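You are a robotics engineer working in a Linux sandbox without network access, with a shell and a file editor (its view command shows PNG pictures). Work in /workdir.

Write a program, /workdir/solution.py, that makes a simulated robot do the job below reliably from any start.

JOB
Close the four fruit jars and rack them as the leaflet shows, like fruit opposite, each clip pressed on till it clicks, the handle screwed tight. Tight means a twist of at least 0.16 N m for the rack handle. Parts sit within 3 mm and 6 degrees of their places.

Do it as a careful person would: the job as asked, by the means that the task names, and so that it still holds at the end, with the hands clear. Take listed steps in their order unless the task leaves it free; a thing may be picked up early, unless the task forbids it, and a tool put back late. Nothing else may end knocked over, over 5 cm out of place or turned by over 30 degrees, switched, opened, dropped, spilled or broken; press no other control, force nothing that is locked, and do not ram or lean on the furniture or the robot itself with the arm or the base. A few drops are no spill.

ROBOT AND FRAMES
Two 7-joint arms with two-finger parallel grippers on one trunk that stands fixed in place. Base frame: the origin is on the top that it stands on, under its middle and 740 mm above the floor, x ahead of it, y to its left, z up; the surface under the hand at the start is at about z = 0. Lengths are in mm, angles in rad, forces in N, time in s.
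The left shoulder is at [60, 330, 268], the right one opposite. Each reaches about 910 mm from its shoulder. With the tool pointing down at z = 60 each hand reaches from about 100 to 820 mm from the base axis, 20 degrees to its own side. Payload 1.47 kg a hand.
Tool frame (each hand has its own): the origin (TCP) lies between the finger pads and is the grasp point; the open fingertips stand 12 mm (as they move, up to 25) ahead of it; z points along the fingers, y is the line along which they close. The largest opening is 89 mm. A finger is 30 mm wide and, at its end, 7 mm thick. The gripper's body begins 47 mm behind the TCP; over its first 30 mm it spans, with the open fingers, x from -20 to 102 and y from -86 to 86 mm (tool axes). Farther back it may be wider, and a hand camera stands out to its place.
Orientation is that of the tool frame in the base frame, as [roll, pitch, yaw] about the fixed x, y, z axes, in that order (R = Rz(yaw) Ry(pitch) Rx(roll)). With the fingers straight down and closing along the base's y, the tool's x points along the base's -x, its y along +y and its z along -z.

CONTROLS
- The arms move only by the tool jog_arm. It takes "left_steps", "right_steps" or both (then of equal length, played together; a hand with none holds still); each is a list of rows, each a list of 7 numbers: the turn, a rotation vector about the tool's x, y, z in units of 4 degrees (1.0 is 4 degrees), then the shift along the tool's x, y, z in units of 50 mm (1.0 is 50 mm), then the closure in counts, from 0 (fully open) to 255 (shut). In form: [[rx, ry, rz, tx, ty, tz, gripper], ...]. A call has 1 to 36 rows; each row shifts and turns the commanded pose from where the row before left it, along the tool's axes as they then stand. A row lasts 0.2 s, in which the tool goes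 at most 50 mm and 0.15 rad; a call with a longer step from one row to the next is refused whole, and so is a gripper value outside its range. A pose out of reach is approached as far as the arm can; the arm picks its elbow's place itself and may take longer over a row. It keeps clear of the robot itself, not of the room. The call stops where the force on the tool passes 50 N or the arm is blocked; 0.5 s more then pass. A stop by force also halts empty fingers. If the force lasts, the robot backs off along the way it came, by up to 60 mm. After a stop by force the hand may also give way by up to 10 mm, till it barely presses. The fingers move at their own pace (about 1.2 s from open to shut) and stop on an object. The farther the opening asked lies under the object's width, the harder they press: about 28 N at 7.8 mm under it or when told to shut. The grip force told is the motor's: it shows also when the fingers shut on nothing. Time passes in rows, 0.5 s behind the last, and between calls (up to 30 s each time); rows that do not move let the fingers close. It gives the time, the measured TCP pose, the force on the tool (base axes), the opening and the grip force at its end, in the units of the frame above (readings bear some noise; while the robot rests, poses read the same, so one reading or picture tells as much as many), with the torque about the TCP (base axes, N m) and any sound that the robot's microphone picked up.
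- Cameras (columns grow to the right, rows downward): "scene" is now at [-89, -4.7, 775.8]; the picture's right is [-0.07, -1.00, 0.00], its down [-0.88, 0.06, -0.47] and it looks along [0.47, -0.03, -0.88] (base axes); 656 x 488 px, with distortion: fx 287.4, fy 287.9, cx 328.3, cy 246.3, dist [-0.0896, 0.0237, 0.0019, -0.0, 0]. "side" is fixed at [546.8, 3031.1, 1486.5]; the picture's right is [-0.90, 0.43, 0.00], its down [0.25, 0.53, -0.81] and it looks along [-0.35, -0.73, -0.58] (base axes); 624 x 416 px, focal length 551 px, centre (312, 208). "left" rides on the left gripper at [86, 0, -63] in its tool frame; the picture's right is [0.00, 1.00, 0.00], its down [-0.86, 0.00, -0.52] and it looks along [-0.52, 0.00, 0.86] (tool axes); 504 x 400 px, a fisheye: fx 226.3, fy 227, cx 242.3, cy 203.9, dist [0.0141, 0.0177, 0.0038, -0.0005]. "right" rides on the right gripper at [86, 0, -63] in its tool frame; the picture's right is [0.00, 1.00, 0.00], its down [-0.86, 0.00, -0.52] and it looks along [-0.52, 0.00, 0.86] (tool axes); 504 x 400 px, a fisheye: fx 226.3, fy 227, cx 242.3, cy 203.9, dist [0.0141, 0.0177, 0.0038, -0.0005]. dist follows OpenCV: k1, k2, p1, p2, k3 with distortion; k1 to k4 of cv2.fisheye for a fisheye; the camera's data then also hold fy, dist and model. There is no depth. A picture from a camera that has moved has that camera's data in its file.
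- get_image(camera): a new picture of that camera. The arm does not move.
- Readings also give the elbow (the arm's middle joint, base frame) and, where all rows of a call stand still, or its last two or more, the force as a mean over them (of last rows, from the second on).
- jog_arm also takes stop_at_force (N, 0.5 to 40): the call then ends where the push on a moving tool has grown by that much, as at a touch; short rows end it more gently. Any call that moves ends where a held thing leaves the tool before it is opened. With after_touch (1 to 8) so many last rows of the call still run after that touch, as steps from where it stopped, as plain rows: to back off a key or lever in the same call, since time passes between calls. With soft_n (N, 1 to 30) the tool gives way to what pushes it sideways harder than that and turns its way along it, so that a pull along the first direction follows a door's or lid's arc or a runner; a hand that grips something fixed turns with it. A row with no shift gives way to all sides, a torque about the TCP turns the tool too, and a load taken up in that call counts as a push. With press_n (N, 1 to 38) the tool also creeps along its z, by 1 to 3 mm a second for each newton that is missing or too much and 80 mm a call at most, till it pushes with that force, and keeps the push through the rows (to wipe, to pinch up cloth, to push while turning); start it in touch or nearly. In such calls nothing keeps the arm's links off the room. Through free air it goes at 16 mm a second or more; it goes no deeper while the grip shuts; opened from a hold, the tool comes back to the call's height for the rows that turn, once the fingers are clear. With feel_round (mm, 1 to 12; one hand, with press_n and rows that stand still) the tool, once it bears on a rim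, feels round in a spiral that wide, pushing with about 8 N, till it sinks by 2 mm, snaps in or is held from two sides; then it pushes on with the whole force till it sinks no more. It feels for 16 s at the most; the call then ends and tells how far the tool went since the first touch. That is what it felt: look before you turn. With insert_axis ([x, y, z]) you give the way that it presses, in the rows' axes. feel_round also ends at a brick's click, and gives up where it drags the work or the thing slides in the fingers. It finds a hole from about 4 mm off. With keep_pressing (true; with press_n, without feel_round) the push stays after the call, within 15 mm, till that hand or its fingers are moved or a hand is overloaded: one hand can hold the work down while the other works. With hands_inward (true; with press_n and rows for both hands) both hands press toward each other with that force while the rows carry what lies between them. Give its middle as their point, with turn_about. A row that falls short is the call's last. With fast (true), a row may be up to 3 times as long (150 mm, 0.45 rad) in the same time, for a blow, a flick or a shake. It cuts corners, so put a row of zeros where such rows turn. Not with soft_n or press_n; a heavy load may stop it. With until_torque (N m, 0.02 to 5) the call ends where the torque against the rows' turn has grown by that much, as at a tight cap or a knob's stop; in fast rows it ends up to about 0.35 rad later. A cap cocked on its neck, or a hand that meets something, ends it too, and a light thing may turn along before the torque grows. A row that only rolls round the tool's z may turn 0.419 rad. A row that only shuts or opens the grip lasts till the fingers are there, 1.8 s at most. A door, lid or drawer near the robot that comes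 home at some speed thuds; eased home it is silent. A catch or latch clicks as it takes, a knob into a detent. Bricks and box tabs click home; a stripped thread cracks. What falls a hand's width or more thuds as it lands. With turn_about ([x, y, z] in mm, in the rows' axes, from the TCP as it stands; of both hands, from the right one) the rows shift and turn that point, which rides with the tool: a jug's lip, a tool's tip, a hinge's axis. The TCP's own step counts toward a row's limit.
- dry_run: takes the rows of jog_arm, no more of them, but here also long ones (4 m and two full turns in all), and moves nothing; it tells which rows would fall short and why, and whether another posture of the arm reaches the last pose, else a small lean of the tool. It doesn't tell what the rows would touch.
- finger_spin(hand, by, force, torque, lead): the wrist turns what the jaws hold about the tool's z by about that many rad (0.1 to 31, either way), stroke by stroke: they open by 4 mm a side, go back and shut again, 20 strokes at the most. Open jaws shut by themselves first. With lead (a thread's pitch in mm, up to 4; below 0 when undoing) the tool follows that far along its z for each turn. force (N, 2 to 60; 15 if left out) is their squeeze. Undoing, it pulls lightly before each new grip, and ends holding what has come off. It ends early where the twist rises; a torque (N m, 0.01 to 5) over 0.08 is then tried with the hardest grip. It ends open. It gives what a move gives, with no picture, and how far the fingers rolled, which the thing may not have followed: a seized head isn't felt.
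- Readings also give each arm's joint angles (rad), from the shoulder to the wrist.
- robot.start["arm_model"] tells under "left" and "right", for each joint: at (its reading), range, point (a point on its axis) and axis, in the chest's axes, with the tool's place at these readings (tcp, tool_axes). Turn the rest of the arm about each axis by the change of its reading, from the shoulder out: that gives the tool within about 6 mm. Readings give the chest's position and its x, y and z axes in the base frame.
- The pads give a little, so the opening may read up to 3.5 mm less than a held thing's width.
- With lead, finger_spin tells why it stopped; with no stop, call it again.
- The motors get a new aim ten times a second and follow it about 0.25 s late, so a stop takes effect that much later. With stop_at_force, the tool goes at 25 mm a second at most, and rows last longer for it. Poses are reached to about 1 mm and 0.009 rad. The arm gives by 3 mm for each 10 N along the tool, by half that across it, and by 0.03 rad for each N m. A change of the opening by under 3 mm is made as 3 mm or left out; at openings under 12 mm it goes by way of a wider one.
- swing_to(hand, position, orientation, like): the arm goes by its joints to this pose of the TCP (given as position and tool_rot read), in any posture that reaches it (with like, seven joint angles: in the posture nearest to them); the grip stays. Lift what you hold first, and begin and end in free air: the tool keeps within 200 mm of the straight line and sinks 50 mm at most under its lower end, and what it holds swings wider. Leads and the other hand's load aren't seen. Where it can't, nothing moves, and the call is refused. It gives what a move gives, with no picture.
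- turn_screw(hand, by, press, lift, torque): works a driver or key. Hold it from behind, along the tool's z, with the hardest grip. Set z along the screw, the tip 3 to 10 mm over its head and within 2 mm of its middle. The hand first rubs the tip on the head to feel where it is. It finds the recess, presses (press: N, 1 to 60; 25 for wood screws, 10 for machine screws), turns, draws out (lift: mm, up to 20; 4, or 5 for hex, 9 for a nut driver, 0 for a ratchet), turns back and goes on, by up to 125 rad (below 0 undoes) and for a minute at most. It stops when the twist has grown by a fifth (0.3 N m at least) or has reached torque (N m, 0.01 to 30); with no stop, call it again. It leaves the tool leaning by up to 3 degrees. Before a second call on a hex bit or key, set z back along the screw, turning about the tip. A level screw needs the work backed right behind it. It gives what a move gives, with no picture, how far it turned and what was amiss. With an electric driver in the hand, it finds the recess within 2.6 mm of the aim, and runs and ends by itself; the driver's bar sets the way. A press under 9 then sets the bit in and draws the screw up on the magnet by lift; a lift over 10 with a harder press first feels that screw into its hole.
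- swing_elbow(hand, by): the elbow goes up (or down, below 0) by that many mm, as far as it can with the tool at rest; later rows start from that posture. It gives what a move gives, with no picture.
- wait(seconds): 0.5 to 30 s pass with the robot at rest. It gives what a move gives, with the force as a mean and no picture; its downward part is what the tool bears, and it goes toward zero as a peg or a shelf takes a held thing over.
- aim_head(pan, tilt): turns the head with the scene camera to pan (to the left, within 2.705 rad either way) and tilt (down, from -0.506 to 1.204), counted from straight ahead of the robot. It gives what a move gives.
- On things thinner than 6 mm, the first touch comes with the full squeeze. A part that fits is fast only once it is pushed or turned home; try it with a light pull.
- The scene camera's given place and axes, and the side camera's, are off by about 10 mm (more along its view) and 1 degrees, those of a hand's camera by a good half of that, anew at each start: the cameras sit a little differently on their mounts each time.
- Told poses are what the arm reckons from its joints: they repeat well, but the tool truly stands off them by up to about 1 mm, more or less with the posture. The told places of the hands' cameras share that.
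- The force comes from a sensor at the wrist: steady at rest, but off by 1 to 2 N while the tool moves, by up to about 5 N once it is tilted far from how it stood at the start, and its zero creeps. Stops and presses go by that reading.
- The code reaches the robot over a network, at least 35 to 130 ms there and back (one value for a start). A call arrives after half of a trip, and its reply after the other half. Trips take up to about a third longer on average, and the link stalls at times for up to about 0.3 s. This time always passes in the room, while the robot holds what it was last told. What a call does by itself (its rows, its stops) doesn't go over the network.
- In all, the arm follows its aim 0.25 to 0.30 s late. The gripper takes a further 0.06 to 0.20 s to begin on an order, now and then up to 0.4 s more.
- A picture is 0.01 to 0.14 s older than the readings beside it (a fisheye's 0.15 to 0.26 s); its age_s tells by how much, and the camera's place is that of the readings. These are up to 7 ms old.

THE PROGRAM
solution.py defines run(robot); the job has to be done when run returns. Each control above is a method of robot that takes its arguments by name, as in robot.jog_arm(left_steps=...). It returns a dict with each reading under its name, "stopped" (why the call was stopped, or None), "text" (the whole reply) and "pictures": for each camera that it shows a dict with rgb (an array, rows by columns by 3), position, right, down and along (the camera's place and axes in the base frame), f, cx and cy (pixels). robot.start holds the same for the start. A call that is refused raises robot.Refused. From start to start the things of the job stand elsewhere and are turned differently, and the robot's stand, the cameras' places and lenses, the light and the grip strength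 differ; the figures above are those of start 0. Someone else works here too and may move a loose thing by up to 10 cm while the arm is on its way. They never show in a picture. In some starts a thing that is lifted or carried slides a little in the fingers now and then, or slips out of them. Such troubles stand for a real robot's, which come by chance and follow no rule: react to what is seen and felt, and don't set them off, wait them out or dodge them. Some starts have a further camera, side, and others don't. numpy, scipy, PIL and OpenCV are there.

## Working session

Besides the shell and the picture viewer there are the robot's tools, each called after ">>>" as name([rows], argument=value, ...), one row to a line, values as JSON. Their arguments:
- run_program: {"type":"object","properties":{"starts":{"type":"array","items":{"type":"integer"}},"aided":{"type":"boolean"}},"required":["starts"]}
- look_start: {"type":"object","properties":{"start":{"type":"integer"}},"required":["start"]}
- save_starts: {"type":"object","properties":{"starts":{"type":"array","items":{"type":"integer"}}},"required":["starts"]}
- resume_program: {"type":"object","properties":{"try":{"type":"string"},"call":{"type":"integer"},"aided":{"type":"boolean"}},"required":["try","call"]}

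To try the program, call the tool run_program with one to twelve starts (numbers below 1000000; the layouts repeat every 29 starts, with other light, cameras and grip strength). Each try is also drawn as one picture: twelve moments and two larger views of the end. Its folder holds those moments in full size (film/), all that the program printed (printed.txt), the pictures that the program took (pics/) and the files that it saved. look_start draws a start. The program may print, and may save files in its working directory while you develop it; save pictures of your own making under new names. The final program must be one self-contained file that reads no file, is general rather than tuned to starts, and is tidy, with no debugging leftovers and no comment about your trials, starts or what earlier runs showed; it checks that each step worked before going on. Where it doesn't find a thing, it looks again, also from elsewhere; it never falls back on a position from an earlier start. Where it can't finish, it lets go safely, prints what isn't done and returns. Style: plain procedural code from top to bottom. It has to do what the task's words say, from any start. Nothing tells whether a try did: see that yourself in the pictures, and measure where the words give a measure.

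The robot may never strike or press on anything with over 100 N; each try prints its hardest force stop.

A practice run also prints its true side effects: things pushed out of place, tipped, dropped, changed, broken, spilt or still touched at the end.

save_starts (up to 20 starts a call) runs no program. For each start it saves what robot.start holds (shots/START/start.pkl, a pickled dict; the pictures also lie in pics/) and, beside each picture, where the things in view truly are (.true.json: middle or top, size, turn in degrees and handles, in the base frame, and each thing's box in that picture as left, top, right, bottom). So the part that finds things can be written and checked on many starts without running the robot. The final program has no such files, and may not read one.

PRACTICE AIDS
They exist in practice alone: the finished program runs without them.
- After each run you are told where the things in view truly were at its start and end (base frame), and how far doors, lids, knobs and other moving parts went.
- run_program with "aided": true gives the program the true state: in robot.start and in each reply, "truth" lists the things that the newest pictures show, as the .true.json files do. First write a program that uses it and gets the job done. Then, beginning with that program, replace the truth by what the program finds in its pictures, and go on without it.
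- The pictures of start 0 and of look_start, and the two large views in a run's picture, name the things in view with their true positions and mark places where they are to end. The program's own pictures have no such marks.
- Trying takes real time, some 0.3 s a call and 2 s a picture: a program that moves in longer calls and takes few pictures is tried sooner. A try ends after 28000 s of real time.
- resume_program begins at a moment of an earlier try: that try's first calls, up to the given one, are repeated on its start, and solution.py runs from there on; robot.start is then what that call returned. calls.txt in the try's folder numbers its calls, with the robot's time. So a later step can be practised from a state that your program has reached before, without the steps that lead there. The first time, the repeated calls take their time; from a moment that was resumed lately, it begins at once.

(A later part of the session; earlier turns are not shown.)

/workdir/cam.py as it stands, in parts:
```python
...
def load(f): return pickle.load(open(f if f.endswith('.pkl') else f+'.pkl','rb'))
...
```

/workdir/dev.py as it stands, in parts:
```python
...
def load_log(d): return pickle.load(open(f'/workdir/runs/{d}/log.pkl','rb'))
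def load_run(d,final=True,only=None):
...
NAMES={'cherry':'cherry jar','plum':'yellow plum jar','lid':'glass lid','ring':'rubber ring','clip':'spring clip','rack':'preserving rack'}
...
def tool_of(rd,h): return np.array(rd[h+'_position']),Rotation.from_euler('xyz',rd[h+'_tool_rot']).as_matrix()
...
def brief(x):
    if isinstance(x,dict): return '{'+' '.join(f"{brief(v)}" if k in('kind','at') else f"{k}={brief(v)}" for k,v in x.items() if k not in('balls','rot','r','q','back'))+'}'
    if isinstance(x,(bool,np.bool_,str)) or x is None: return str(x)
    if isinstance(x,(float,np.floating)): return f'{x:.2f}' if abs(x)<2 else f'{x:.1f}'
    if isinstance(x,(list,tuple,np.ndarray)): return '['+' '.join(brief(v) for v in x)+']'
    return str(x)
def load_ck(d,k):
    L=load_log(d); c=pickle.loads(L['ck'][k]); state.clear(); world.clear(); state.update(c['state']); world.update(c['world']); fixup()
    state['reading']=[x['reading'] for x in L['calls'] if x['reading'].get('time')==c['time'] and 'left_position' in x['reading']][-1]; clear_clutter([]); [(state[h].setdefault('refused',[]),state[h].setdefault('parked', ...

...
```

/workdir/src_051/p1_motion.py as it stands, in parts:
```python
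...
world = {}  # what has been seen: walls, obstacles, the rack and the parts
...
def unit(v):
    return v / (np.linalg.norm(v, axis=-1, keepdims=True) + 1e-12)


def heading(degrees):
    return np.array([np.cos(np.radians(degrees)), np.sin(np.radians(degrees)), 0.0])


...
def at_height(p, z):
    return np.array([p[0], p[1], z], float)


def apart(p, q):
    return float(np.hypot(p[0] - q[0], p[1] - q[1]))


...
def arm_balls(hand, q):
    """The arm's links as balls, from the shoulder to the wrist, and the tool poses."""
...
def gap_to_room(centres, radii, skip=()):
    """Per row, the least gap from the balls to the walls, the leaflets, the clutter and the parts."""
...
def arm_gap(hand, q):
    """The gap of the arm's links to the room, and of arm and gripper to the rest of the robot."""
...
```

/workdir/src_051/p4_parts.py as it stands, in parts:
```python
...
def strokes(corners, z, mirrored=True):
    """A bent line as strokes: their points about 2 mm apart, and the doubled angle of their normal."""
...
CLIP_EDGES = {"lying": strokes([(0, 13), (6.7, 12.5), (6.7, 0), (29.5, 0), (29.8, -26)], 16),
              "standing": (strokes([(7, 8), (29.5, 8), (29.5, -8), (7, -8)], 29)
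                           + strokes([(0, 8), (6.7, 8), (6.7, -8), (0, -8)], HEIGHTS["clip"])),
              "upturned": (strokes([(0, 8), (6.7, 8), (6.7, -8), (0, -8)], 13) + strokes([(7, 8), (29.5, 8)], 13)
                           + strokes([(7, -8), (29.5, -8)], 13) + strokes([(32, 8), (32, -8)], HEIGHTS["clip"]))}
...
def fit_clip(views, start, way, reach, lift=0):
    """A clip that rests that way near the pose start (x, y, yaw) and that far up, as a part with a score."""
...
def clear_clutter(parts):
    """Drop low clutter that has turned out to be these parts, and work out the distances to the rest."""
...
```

View /workdir/v/a.png

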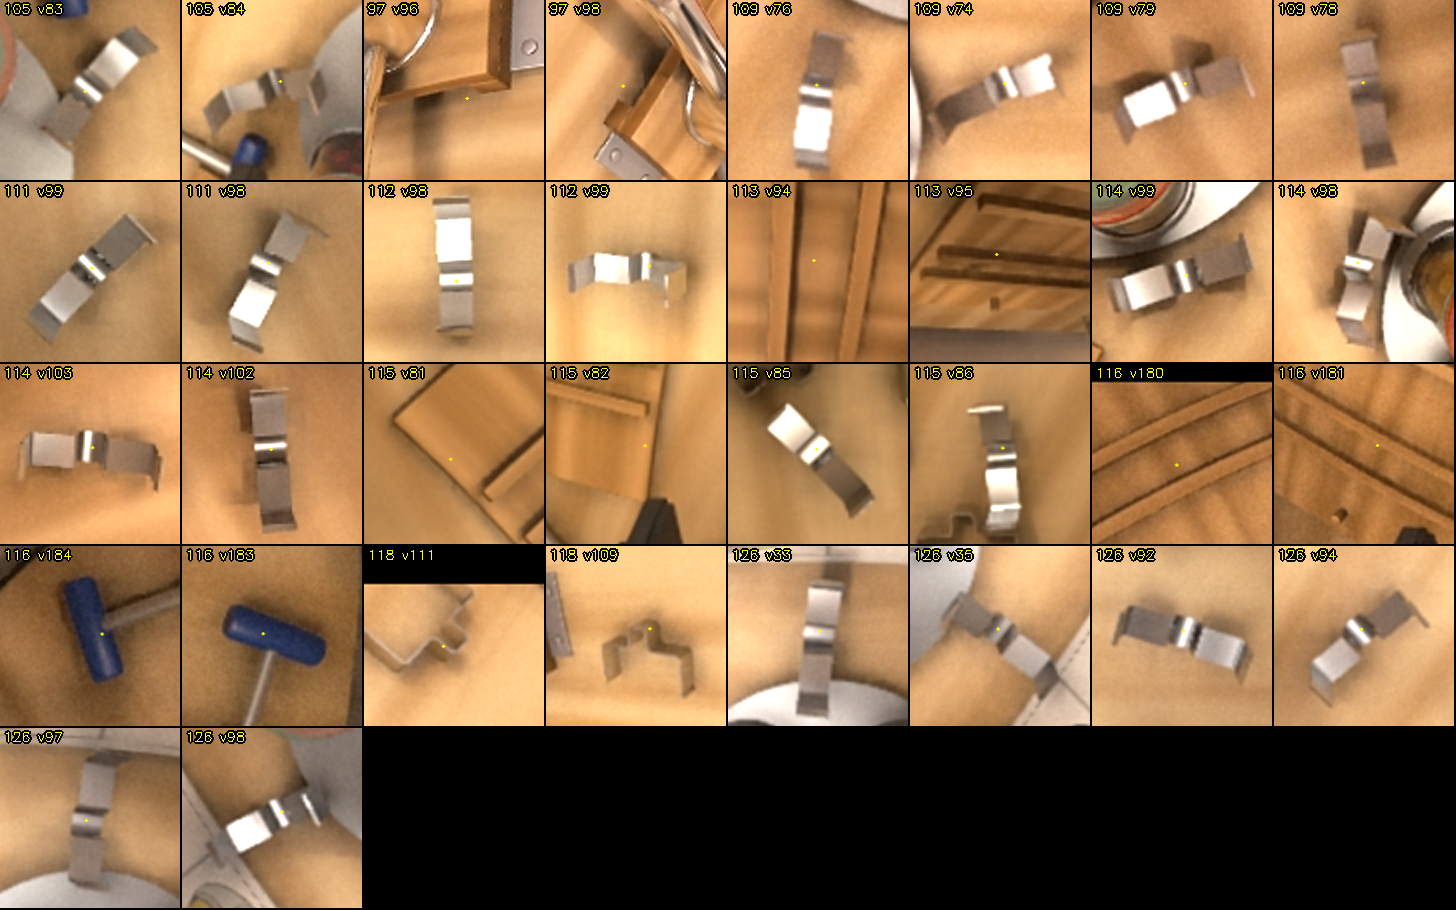

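```bash
cd /workdir && cat > t99.py <<'E'
exec(open('dev.py').read())
def model(deg,q=4):
    th=np.radians(deg); f=lambda x,z:(6.7+(x-6.7)*np.cos(th)+z*np.sin(th),-(x-6.7)*np.sin(th)+z*np.cos(th))
    out=[]
    def add(a,b):
        a,b=np.array(a,float),np.array(b,float); n=max(int(abs(a[2]-b[2])/q+.5),1)
        for i in range(n):
            p,r=a+(b-a)*i/n,a+(b-a)*(i+1)/n
            out.extend(strokes([p[:2],r[:2]],int(round((p[2]+r[2])/2/q)*q) if deg else a[2],False))
    for s in(1,-1):
        for y in(8,-8):
            for (x0,z0),(x1,z1) in(((0,13),(6.7,13)),((7,13),(29.5,13))):
                a,b=f(s*x0,z0),f(s*x1,z1); add((a[0],y,a[1]),(b[0],y,b[1]))
        for x,z in((6.7,13),(32,41.5)):
            a=f(s*x,z); add((a[0],8,a[1]),(a[0],-8,a[1]))
    return out
R=pickle.load(open('upt.pkl','rb'))
cases=[(d,range(v-3,v),f['at'],f['yaw']) for d,v,f in R if f['score']>.315]
cases+=[('051_start243',range(78,113),np.array([517,0,0.]),-25),('048_start181',range(84,87),np.array([255,-16,6.]),20),('048_start184',range(95,108),np.array([167,-297,0.]),34)]
for deg in(0,10,20,30): CLIP_EDGES[f'u{deg}']=model(deg)
for d,rg,at,yaw in cases:
    V=load_run(d,only=lambda n,e:n in rg and 'look_at' in e['tag']); out=[]
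    for deg in(0,10,20,30):
        F=[fit_clip(V,(*(at-deg/3*heading(y))[:2],y),f'u{deg}',12 if at[0]!=517 else 18,at[2]) for y in(yaw,yaw+180)]
        f=max(F,key=lambda f:f['score']); out.append(f"{deg}:{f['score']:.2f}{brief(f['at'][:2])}{f['yaw']:.0f}")
    print(d,*out)
E
time python t99.py
```

```text
040_start105 0:0.34[279.6 -114.7]42 10:0.29[276.3 -117.7]42 20:0.30[270.4 -123.1]43 30:0.27[263.6 -129.2]44
041_start109 0:0.32[432.2 -208.5]111 10:0.30[429.0 -200.6]291 20:0.23[433.2 -211.6]110 30:0.21[436.1 -219.2]109
041_start109 0:0.36[490.8 -471.4]172 10:0.31[485.1 -470.7]351 20:0.28[495.7 -472.1]171 30:0.27[498.5 -472.5]169
041_start111 0:0.32[283.6 9.7]215 10:0.27[279.6 6.5]36 20:0.20[274.4 3.0]36 30:0.19[276.6 5.9]34
041_start112 0:0.44[392.4 76.7]182 10:0.39[394.8 76.6]182 20:0.40[397.9 76.6]181 30:0.39[400.3 76.6]181
041_start114 0:0.33[458.7 -176.7]227 10:0.34[455.0 -181.3]48 20:0.22[453.3 -183.7]222 30:0.24[452.6 -185.0]49
041_start114 0:0.34[152.9 -151.8]65 10:0.31[155.0 -147.6]245 20:0.19[152.0 -155.9]66 30:0.20[151.2 -157.9]65
041_start115 0:0.43[521.6 -362.6]124 10:0.40[526.3 -369.3]125 20:0.32[527.0 -370.2]125 30:0.27[528.1 -371.7]125
041_start126 0:0.38[510.3 -284.7]175 10:0.38[515.7 -285.1]174 20:0.31[518.6 -285.4]174 30:0.27[519.8 -285.3]176
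041_start126 0:0.32[262.4 -73.2]72 10:0.31[263.6 -68.9]253 20:0.22[266.7 -59.9]252 30:0.18[259.3 -82.6]75
041_start126 0:0.33[512.8 -285.0]174 10:0.29[519.4 -285.6]174 20:0.25[518.8 -285.3]175 30:0.24[527.3 -286.0]172
051_start243 0:0.12[507.5 7.7]-32 10:0.16[513.4 4.4]150 20:0.14[524.8 -0.98]150 30:0.22[528.2 -1.56]155
048_start181 0:0.28[253.9 -15.7]42 10:0.23[251.0 -18.5]44 20:0.21[249.7 -20.4]47 30:0.20[244.5 -26.2]41
048_start184 0:0.38[167.4 -297.1]34 10:0.33[162.7 -300.2]34 20:0.27[161.2 -301.1]33 30:0.26[162.7 -300.1]31
real	0m29.517s
user	0m28.131s
sys	0m1.124s
```

```bash
cd /workdir; cat > t100.py <<'E'
exec(open('dev.py').read())
import re
for f in sorted(glob.glob('runs/03[2-9]*/trace.txt')+glob.glob('runs/04*/trace.txt')+glob.glob('runs/05*/trace.txt')):
    d=f.split('/')[1]; Ls=open(f).read().split('\n'); ts=[]
    for i,l in enumerate(Ls):
        if 'RETRY' in l and 'slipped' in l and not any('INJECT' in x for x in Ls[max(0,i-4):i]): ts.append(int(l.split()[0]))
    if not ts or not os.path.exists(f'runs/{d}/log.pkl'): continue
    C=[c for c in load_log(d)['calls'] if 'left_position' in c['reading']]
    for t in ts:
        ks=[i for i,c in enumerate(C) if c['load'] and t-14<c['reading']['time']<t+0.6]
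        lift=not ks
        if not ks: ks=[i for i,c in enumerate(C) if c['reading']['time']<t+0.6 and 'grip' in c['tag'].split('/')[-1]]
        k=ks[-1]; c=C[k]; h=c['hand']; kind=c['load']['kind'] if c['load'] else None
        if kind in(None,'handle') or not c['truth']: continue
        P,R=tool_of(c['reading'],h); nm=NAMES[kind]
        before=[np.array(x['centre']) for x in c['truth'] if x['name']==nm]
        later=[x for x in C[k+1:k+12] if x['truth']][-1]
        new=[np.array(x['centre']) for x in later['truth'] if x['name']==nm]
        mine=min(before,key=lambda b:np.linalg.norm(b-P)) if before else None
        others=[b for b in before if b is not mine or np.linalg.norm(b-P)>150]
        new=[x for x in new if all(np.linalg.norm(x-b)>4 for b in others)]
        P2,R2=tool_of(C[k+1]['reading'],h)
        print(kind[:4],c['load']['size'],d[:3],d[9:],t,c['tag'].split('/')[-2:],'at',brief(P2),'z',brief(R2[:,2]),'flew',[(round(apart(x,P2)),brief(unit(at_height(x-P2,0))[:2]),int(x[2])) for x in new])
E
python t100.py | sed "s/'//g" | sort | cut -c1-150
```

```text
cher 56.8 038 32 271 [shift, glide] at [315.3 -227.7 175.6] z [0.00 0.00 -1.00] flew [(55, [-0.02 1.00], 31)]
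clip 64.4 038 33 786 [hover_at, travel] at [437.7 -452.5 302.3] z [0.52 0.10 -0.85] flew [(48, [-0.67 0.75], 8)]
clip 64.4 039 92 1371 [hover_at, travel] at [270.1 -37.0 146.9] z [-0.04 -0.51 -0.86] flew [(204, [0.20 -0.98], 12)]
clip 64.4 040 97 1198 [hover_at, travel] at [201.6 71.7 269.1] z [-0.37 0.13 -0.92] flew []
clip 64.4 040 99 1681 [hover_at, travel] at [376.0 -76.9 123.3] z [0.45 -0.69 -0.56] flew []
clip 64.4 041 110 2058 [shift, glide] at [492.5 -657.3 133.8] z [-0.10 0.13 -0.99] flew [(78, [-0.47 0.88], 8)]
clip 64.4 041 111 1004 [hover_at, travel] at [310.9 -24.4 108.2] z [0.43 -0.75 -0.49] flew [(166, [-0.87 0.50], 8)]
plum 56.8 040 106 348 [shift, glide] at [224.3 -107.6 186.3] z [-0.01 -0.00 -1.00] flew [(92, [-0.69 0.72], 28)]
ring 10.4 036 30 343 [hover_at, travel] at [280.2 163.2 101.3] z [-0.00 -0.00 -1.00] flew [(81, [-0.11 0.99], 2)]
ring 10.4 036 31 399 [hover_at, travel] at [456.6 -244.5 186.5] z [-0.00 -0.00 -1.00] flew [(79, [-0.87 -0.50], 17)]
ring 10.4 036 33 596 [touch_down, glide] at [325.6 -155.7 187.0] z [-0.00 0.00 -1.00] flew [(56, [0.56 -0.83], 17)]
ring 10.4 037 80 408 [hover_at, travel] at [391.8 -20.3 128.4] z [0.00 -0.00 -1.00] flew [(54, [0.38 -0.93], 17)]
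ring 10.4 038 31 342 [hover_at, travel] at [449.2 -274.0 183.8] z [-0.00 -0.01 -1.00] flew [(95, [0.57 -0.82], 13)]
ring 10.4 039 87 463 [shift, glide] at [435.1 -267.9 166.6] z [-0.00 -0.01 -1.00] flew [(71, [-0.59 -0.80], 14)]
ring 10.4 039 87 501 [shift, glide] at [422.5 -250.6 132.6] z [-0.02 0.10 -0.99] flew [(30, [-0.62 -0.78], 18)]
ring 10.4 039 90 450 [shift, glide] at [412.0 -448.0 167.7] z [0.00 -0.01 -1.00] flew [(42, [-0.59 -0.81], 18)]
ring 10.4 040 102 514 [shift, glide] at [356.0 -348.9 157.7] z [-0.00 0.00 -1.00] flew [(73, [-0.92 0.40], 8)]
ring 10.4 040 106 534 [shift, glide] at [406.8 -352.7 147.9] z [0.00 -0.01 -1.00] flew [(150, [-1.00 -0.08], 7)]
ring 10.4 040 107 793 [hover_at, travel] at [435.3 -144.0 129.2] z [-0.00 -0.00 -1.00] flew [(72, [-0.82 0.57], 7)]
ring 10.4 041 110 447 [hover_at, travel] at [376.9 -339.5 127.9] z [-0.00 -0.00 -1.00] flew [(56, [-0.61 0.80], 34)]
ring 10.4 041 112 670 [hover_at, travel] at [278.3 13.6 109.2] z [0.00 0.00 -1.00] flew [(50, [-0.55 0.83], 2)]Traceback (most recent call last):
  File "/workdir/t100.py", line 17, in <module>
    later=[x for x in C[k+1:k+12] if x['truth']][-1]
          ~~~~~~~~~~~~~~~~~~~~~~~~~~~~~~~~~~~~~~^^^^
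IndexError: list index out of range
```

```bash
cd /workdir && sed -n '/^== ck18/,/touch_down/p' runs/051_start233/trace.txt | cut -c1-200; cat > t101.py <<'E'
exec(open('dev.py').read())
d='051_start233'; L=load_ck(d,18); world.update(L['world']); 
c=pickle.loads(L['ck'][18]); world.update(c['world']); clear_clutter([])
for c in L['calls']:
    r=c['reading']
    if 'left_position' in r and 1088<r['time']<1122:
        P,R=tool_of(r,'right'); q=np.array(r['right_joint angles'])
        cen,rad,_,_=arm_balls('right',q)
        g=[gap_to_room(cen[:,k:k+1],rad[k:k+1])[0] for k in range(2,len(rad))]
        print(r['time'],c['name'][:5],brief(P),brief(R[:,2]),brief(R[:,0]),brief(q),'F',r['right_force'],'w',r['right_grip_width'],'gap',brief(arm_gap('right',q[None])[0]),brief(min(g)),np.argmin(g)+2,(r.get('stopped') or '')[:20], c['args'] and brief(c['args']['like']))
print(brief(world['bench']))
E
python t101.py
```

```text
== ck18 1048.0 advance [4, 4, 4, 4]
1048 v77 plan_pick (handle True (right {size: 10 opening: 22 cost: 6.99} tilt 30)) [1.4s]
1054 v78 see_again ({handle [306.0 -447.4 10.8] s0.82} -> {handle [306.0 -447.4 10.8] s0.82}) [0.0s]
1067 pick TROUBLE the handle has slipped out of the fingers
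1067 RETRY the handle has slipped out of the fingers
1091 v81 search_near ([214.5 -349.9 65.2] [{handle [304.7 -441.2 13.8] s0.84}]) [1.6s]
1091 v81 plan_pick (handle True (right {size: 10 opening: 22 cost: 7.59} tilt 3)) [6.4s]
   ~ 1102.6 right [-0.88, -0.69, 0.5, 2.9, 0.38, 0.96, -0.26] [-0.79, -0.78, 0.43, 2.87, 0.35, 1.1, -0.71]
   ! 1102.6 traced/add_handle/start_handle/fetch/pick/pick/aim_at/hover_at/travel None stopped (right hand): the force on the tool passed its limit at 50 N (the readings are from after the stop); t
   ! 1104.0 traced/add_handle/start_handle/fetch/pick/pick/aim_at/hover_at/travel None stopped (right hand): the force on the tool passed its limit at 50 N (the readings are from after the stop); t
1105 v82 see_again ({handle [304.7 -441.2 13.8] s0.84} -> {handle [304.7 -441.2 13.8] s0.84}) [0.0s]
   ! 1116.8 traced/add_handle/start_handle/fetch/pick/pick/grip None stopped in row 1 (right hand): the force on the tool passed its limit at 50 N (the readings are from after the
1118 pick TROUBLE the handle isn't between the fingers
1118 RETRY the handle isn't between the fingers
   ~ 1130.7 right [-0.1, -0.04, 0.0, 2.07, -0.15, 1.43, -0.41] [-0.21, -0.03, 0.11, 2.07, -0.14, 1.43, -0.41]
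1146 v85 search_near ([304.7 -441.2 13.8] [{handle [305.6 -442.8 11.2] s0.86}]) [2.0s]
1146 v85 plan_pick (handle True (right {size: 10 opening: 22 cost: 10.72} tilt 18)) [3.5s]
1156 v86 see_again ({handle [305.6 -442.8 11.2] s0.86} -> {handle [305.6 -442.8 11.2] s0.86}) [0.0s]
1168 v86 pick ({handle size: 10 opening: 22 [-33.6 0.3 31.0]} 10.0) [0.3s]
   ~ 1174.4 right [0.81, 0.04, 0.19, 2.22, -1.16, 1.23, 1.73] [0.55, 0.05, 0.45, 2.21, -1.17, 1.24, 1.74]
1187 v86 touch_down ([360.0 160.0 0.0] high -0.56) [0.1s]
1088.4 swing [226.3 -357.9 269.5] [-0.09 0.11 -0.99] [0.73 0.69 0.02] [-0.29 -1.04 -0.00 2.7 0.08 1.64 -1.05] F [0.7, 0.2, 0.4] w 88.8 gap 30.1 38.1 13  [-0.32 -1.04 0.01 2.7 0.09 1.64 -1.07]
1090.8 swing [210.0 -343.3 247.3] [-0.09 0.15 -0.98] [-0.50 0.85 0.17] [-0.30 -1.13 0.01 2.8 0.12 1.65 -2.4] F [0.6, 0.2, 0.7] w 88.8 gap 11.7 40.0 2  [-0.29 -1.13 0.00 2.8 0.12 1.65 -2.4]
1098.8 jog_a [210.1 -343.3 247.5] [-0.09 0.15 -0.98] [-0.49 0.85 0.17] [-0.30 -1.13 0.01 2.8 0.12 1.65 -2.4] F [0.5, 0.3, 0.5] w 88.8 gap 11.8 40.0 2  None
1100.9 swing [264.1 -380.7 187.5] [-0.06 0.07 -1.00] [0.69 0.72 0.01] [-0.59 -0.91 0.26 2.8 0.25 1.30 -1.33] F [0.6, 0.1, 0.5] w 88.8 gap 32.0 40.0 2  [-0.59 -0.91 0.25 2.8 0.25 1.30 -1.33]
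1102.6 swing [279.3 -410.5 146.1] [-0.05 0.04 -1.00] [1.00 0.05 -0.05] [-0.79 -0.78 0.43 2.9 0.35 1.10 -0.71] F [0.1, 1.4, 0.5] w 88.8 gap 26.2 34.2 16 stopped (right hand) [-0.88 -0.69 0.50 2.9 0.38 0.96 -0.26]
1104.0 swing [279.8 -416.9 134.5] [-0.06 -0.02 -1.00] [0.96 -0.29 -0.05] [-0.84 -0.79 0.53 2.9 0.38 1.04 -0.37] F [0.8, 0.5, 0.6] w 88.8 gap 32.0 40.0 2 stopped (right hand) [-0.88 -0.77 0.50 2.9 0.40 1.02 -0.28]
1105.0 swing [289.3 -424.2 129.1] [-0.07 -0.07 -1.00] [0.90 -0.43 -0.03] [-0.86 -0.74 0.58 2.9 0.35 0.98 -0.18] F [14.7, 30.3, 9.9] w 88.0 gap 32.0 40.0 2  [-0.89 -0.70 0.50 2.9 0.38 0.98 -0.27]
1107.1 jog_a [281.6 -429.8 121.5] [-0.05 0.02 -1.00] [0.89 -0.44 -0.05] [-0.88 -0.70 0.50 2.9 0.38 0.97 -0.26] F [0.5, 0.1, 0.4] w 21.6 gap 12.4 20.4 16  None
1108.1 jog_a [281.6 -429.8 121.5] [-0.05 0.02 -1.00] [0.89 -0.44 -0.05] [-0.88 -0.70 0.50 2.9 0.38 0.97 -0.26] F [0.4, 0.2, 0.5] w 21.6 gap 12.5 20.5 16  None
1111.9 jog_a [277.3 -428.4 43.2] [-0.05 0.02 -1.00] [0.89 -0.44 -0.05] [-0.89 -0.40 0.59 3.0 0.41 0.58 -0.24] F [0.6, 0.1, 0.6] w 21.6 gap 13.8 21.8 16  None
1112.8 jog_a [278.5 -427.3 44.6] [-0.05 0.02 -1.00] [0.89 -0.44 -0.05] [-0.89 -0.41 0.59 3.0 0.42 0.58 -0.24] F [0.7, -0.1, 0.6] w 21.6 gap 14.9 22.9 16  None
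1113.6 jog_a [277.2 -428.4 44.3] [-0.05 0.02 -1.00] [0.89 -0.44 -0.05] [-0.89 -0.41 0.58 3.0 0.41 0.58 -0.24] F [0.6, 0.1, 0.4] w 21.6 gap 13.9 21.9 16  None
1115.1 jog_a [277.6 -428.4 37.5] [-0.05 0.02 -1.00] [0.89 -0.44 -0.05] [-0.90 -0.37 0.59 3.0 0.41 0.54 -0.24] F [0.6, 0.1, 0.5] w 21.6 gap 13.9 21.9 16  None
1116.8 jog_a [279.4 -429.1 41.4] [-0.05 0.02 -1.00] [0.89 -0.44 -0.05] [-0.89 -0.38 0.59 3.0 0.41 0.56 -0.24] F [0.4, 0.0, 6.2] w 0.0 gap 13.6 21.6 16 stopped in row 1 (ri None
1118.5 jog_a [279.3 -429.0 41.4] [-0.05 0.02 -1.00] [0.89 -0.44 -0.05] [-0.89 -0.38 0.59 3.0 0.41 0.56 -0.24] F [0.4, 0.1, 0.5] w 21.9 gap 13.2 21.2 16  None
1120.6 jog_a [280.6 -429.3 119.8] [-0.05 0.02 -1.00] [0.89 -0.44 -0.05] [-0.85 -0.69 0.47 2.9 0.36 0.96 -0.24] F [0.6, 0.3, 0.5] w 21.9 gap 12.7 20.7 16  None
{side=[0.00 -1.00 0.00] edge=484.0 ahead=[1.00 0.00 0.00] foot=498.0 leaflets=[[-252.0 174.0] [273.0 709.0]]}
```

```bash
cd /workdir && wc -l src/*.py && ls runs | tail -20
```

```text
   503 src/p1_motion.py
   171 src/p2_camera.py
   173 src/p3_room.py
   485 src/p4_parts.py
   271 src/p5_survey.py
   605 src/p6_carry.py
   322 src/p7_job.py
  2530 total
048_start181
048_start183
048_start184
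048_start187
048_start189
048_start216
049_start178
050_start189
051_start232
051_start233
051_start234
051_start235
051_start237
051_start238
051_start240
051_start243
051_start244
051_start246
051_start248
051_start249
```

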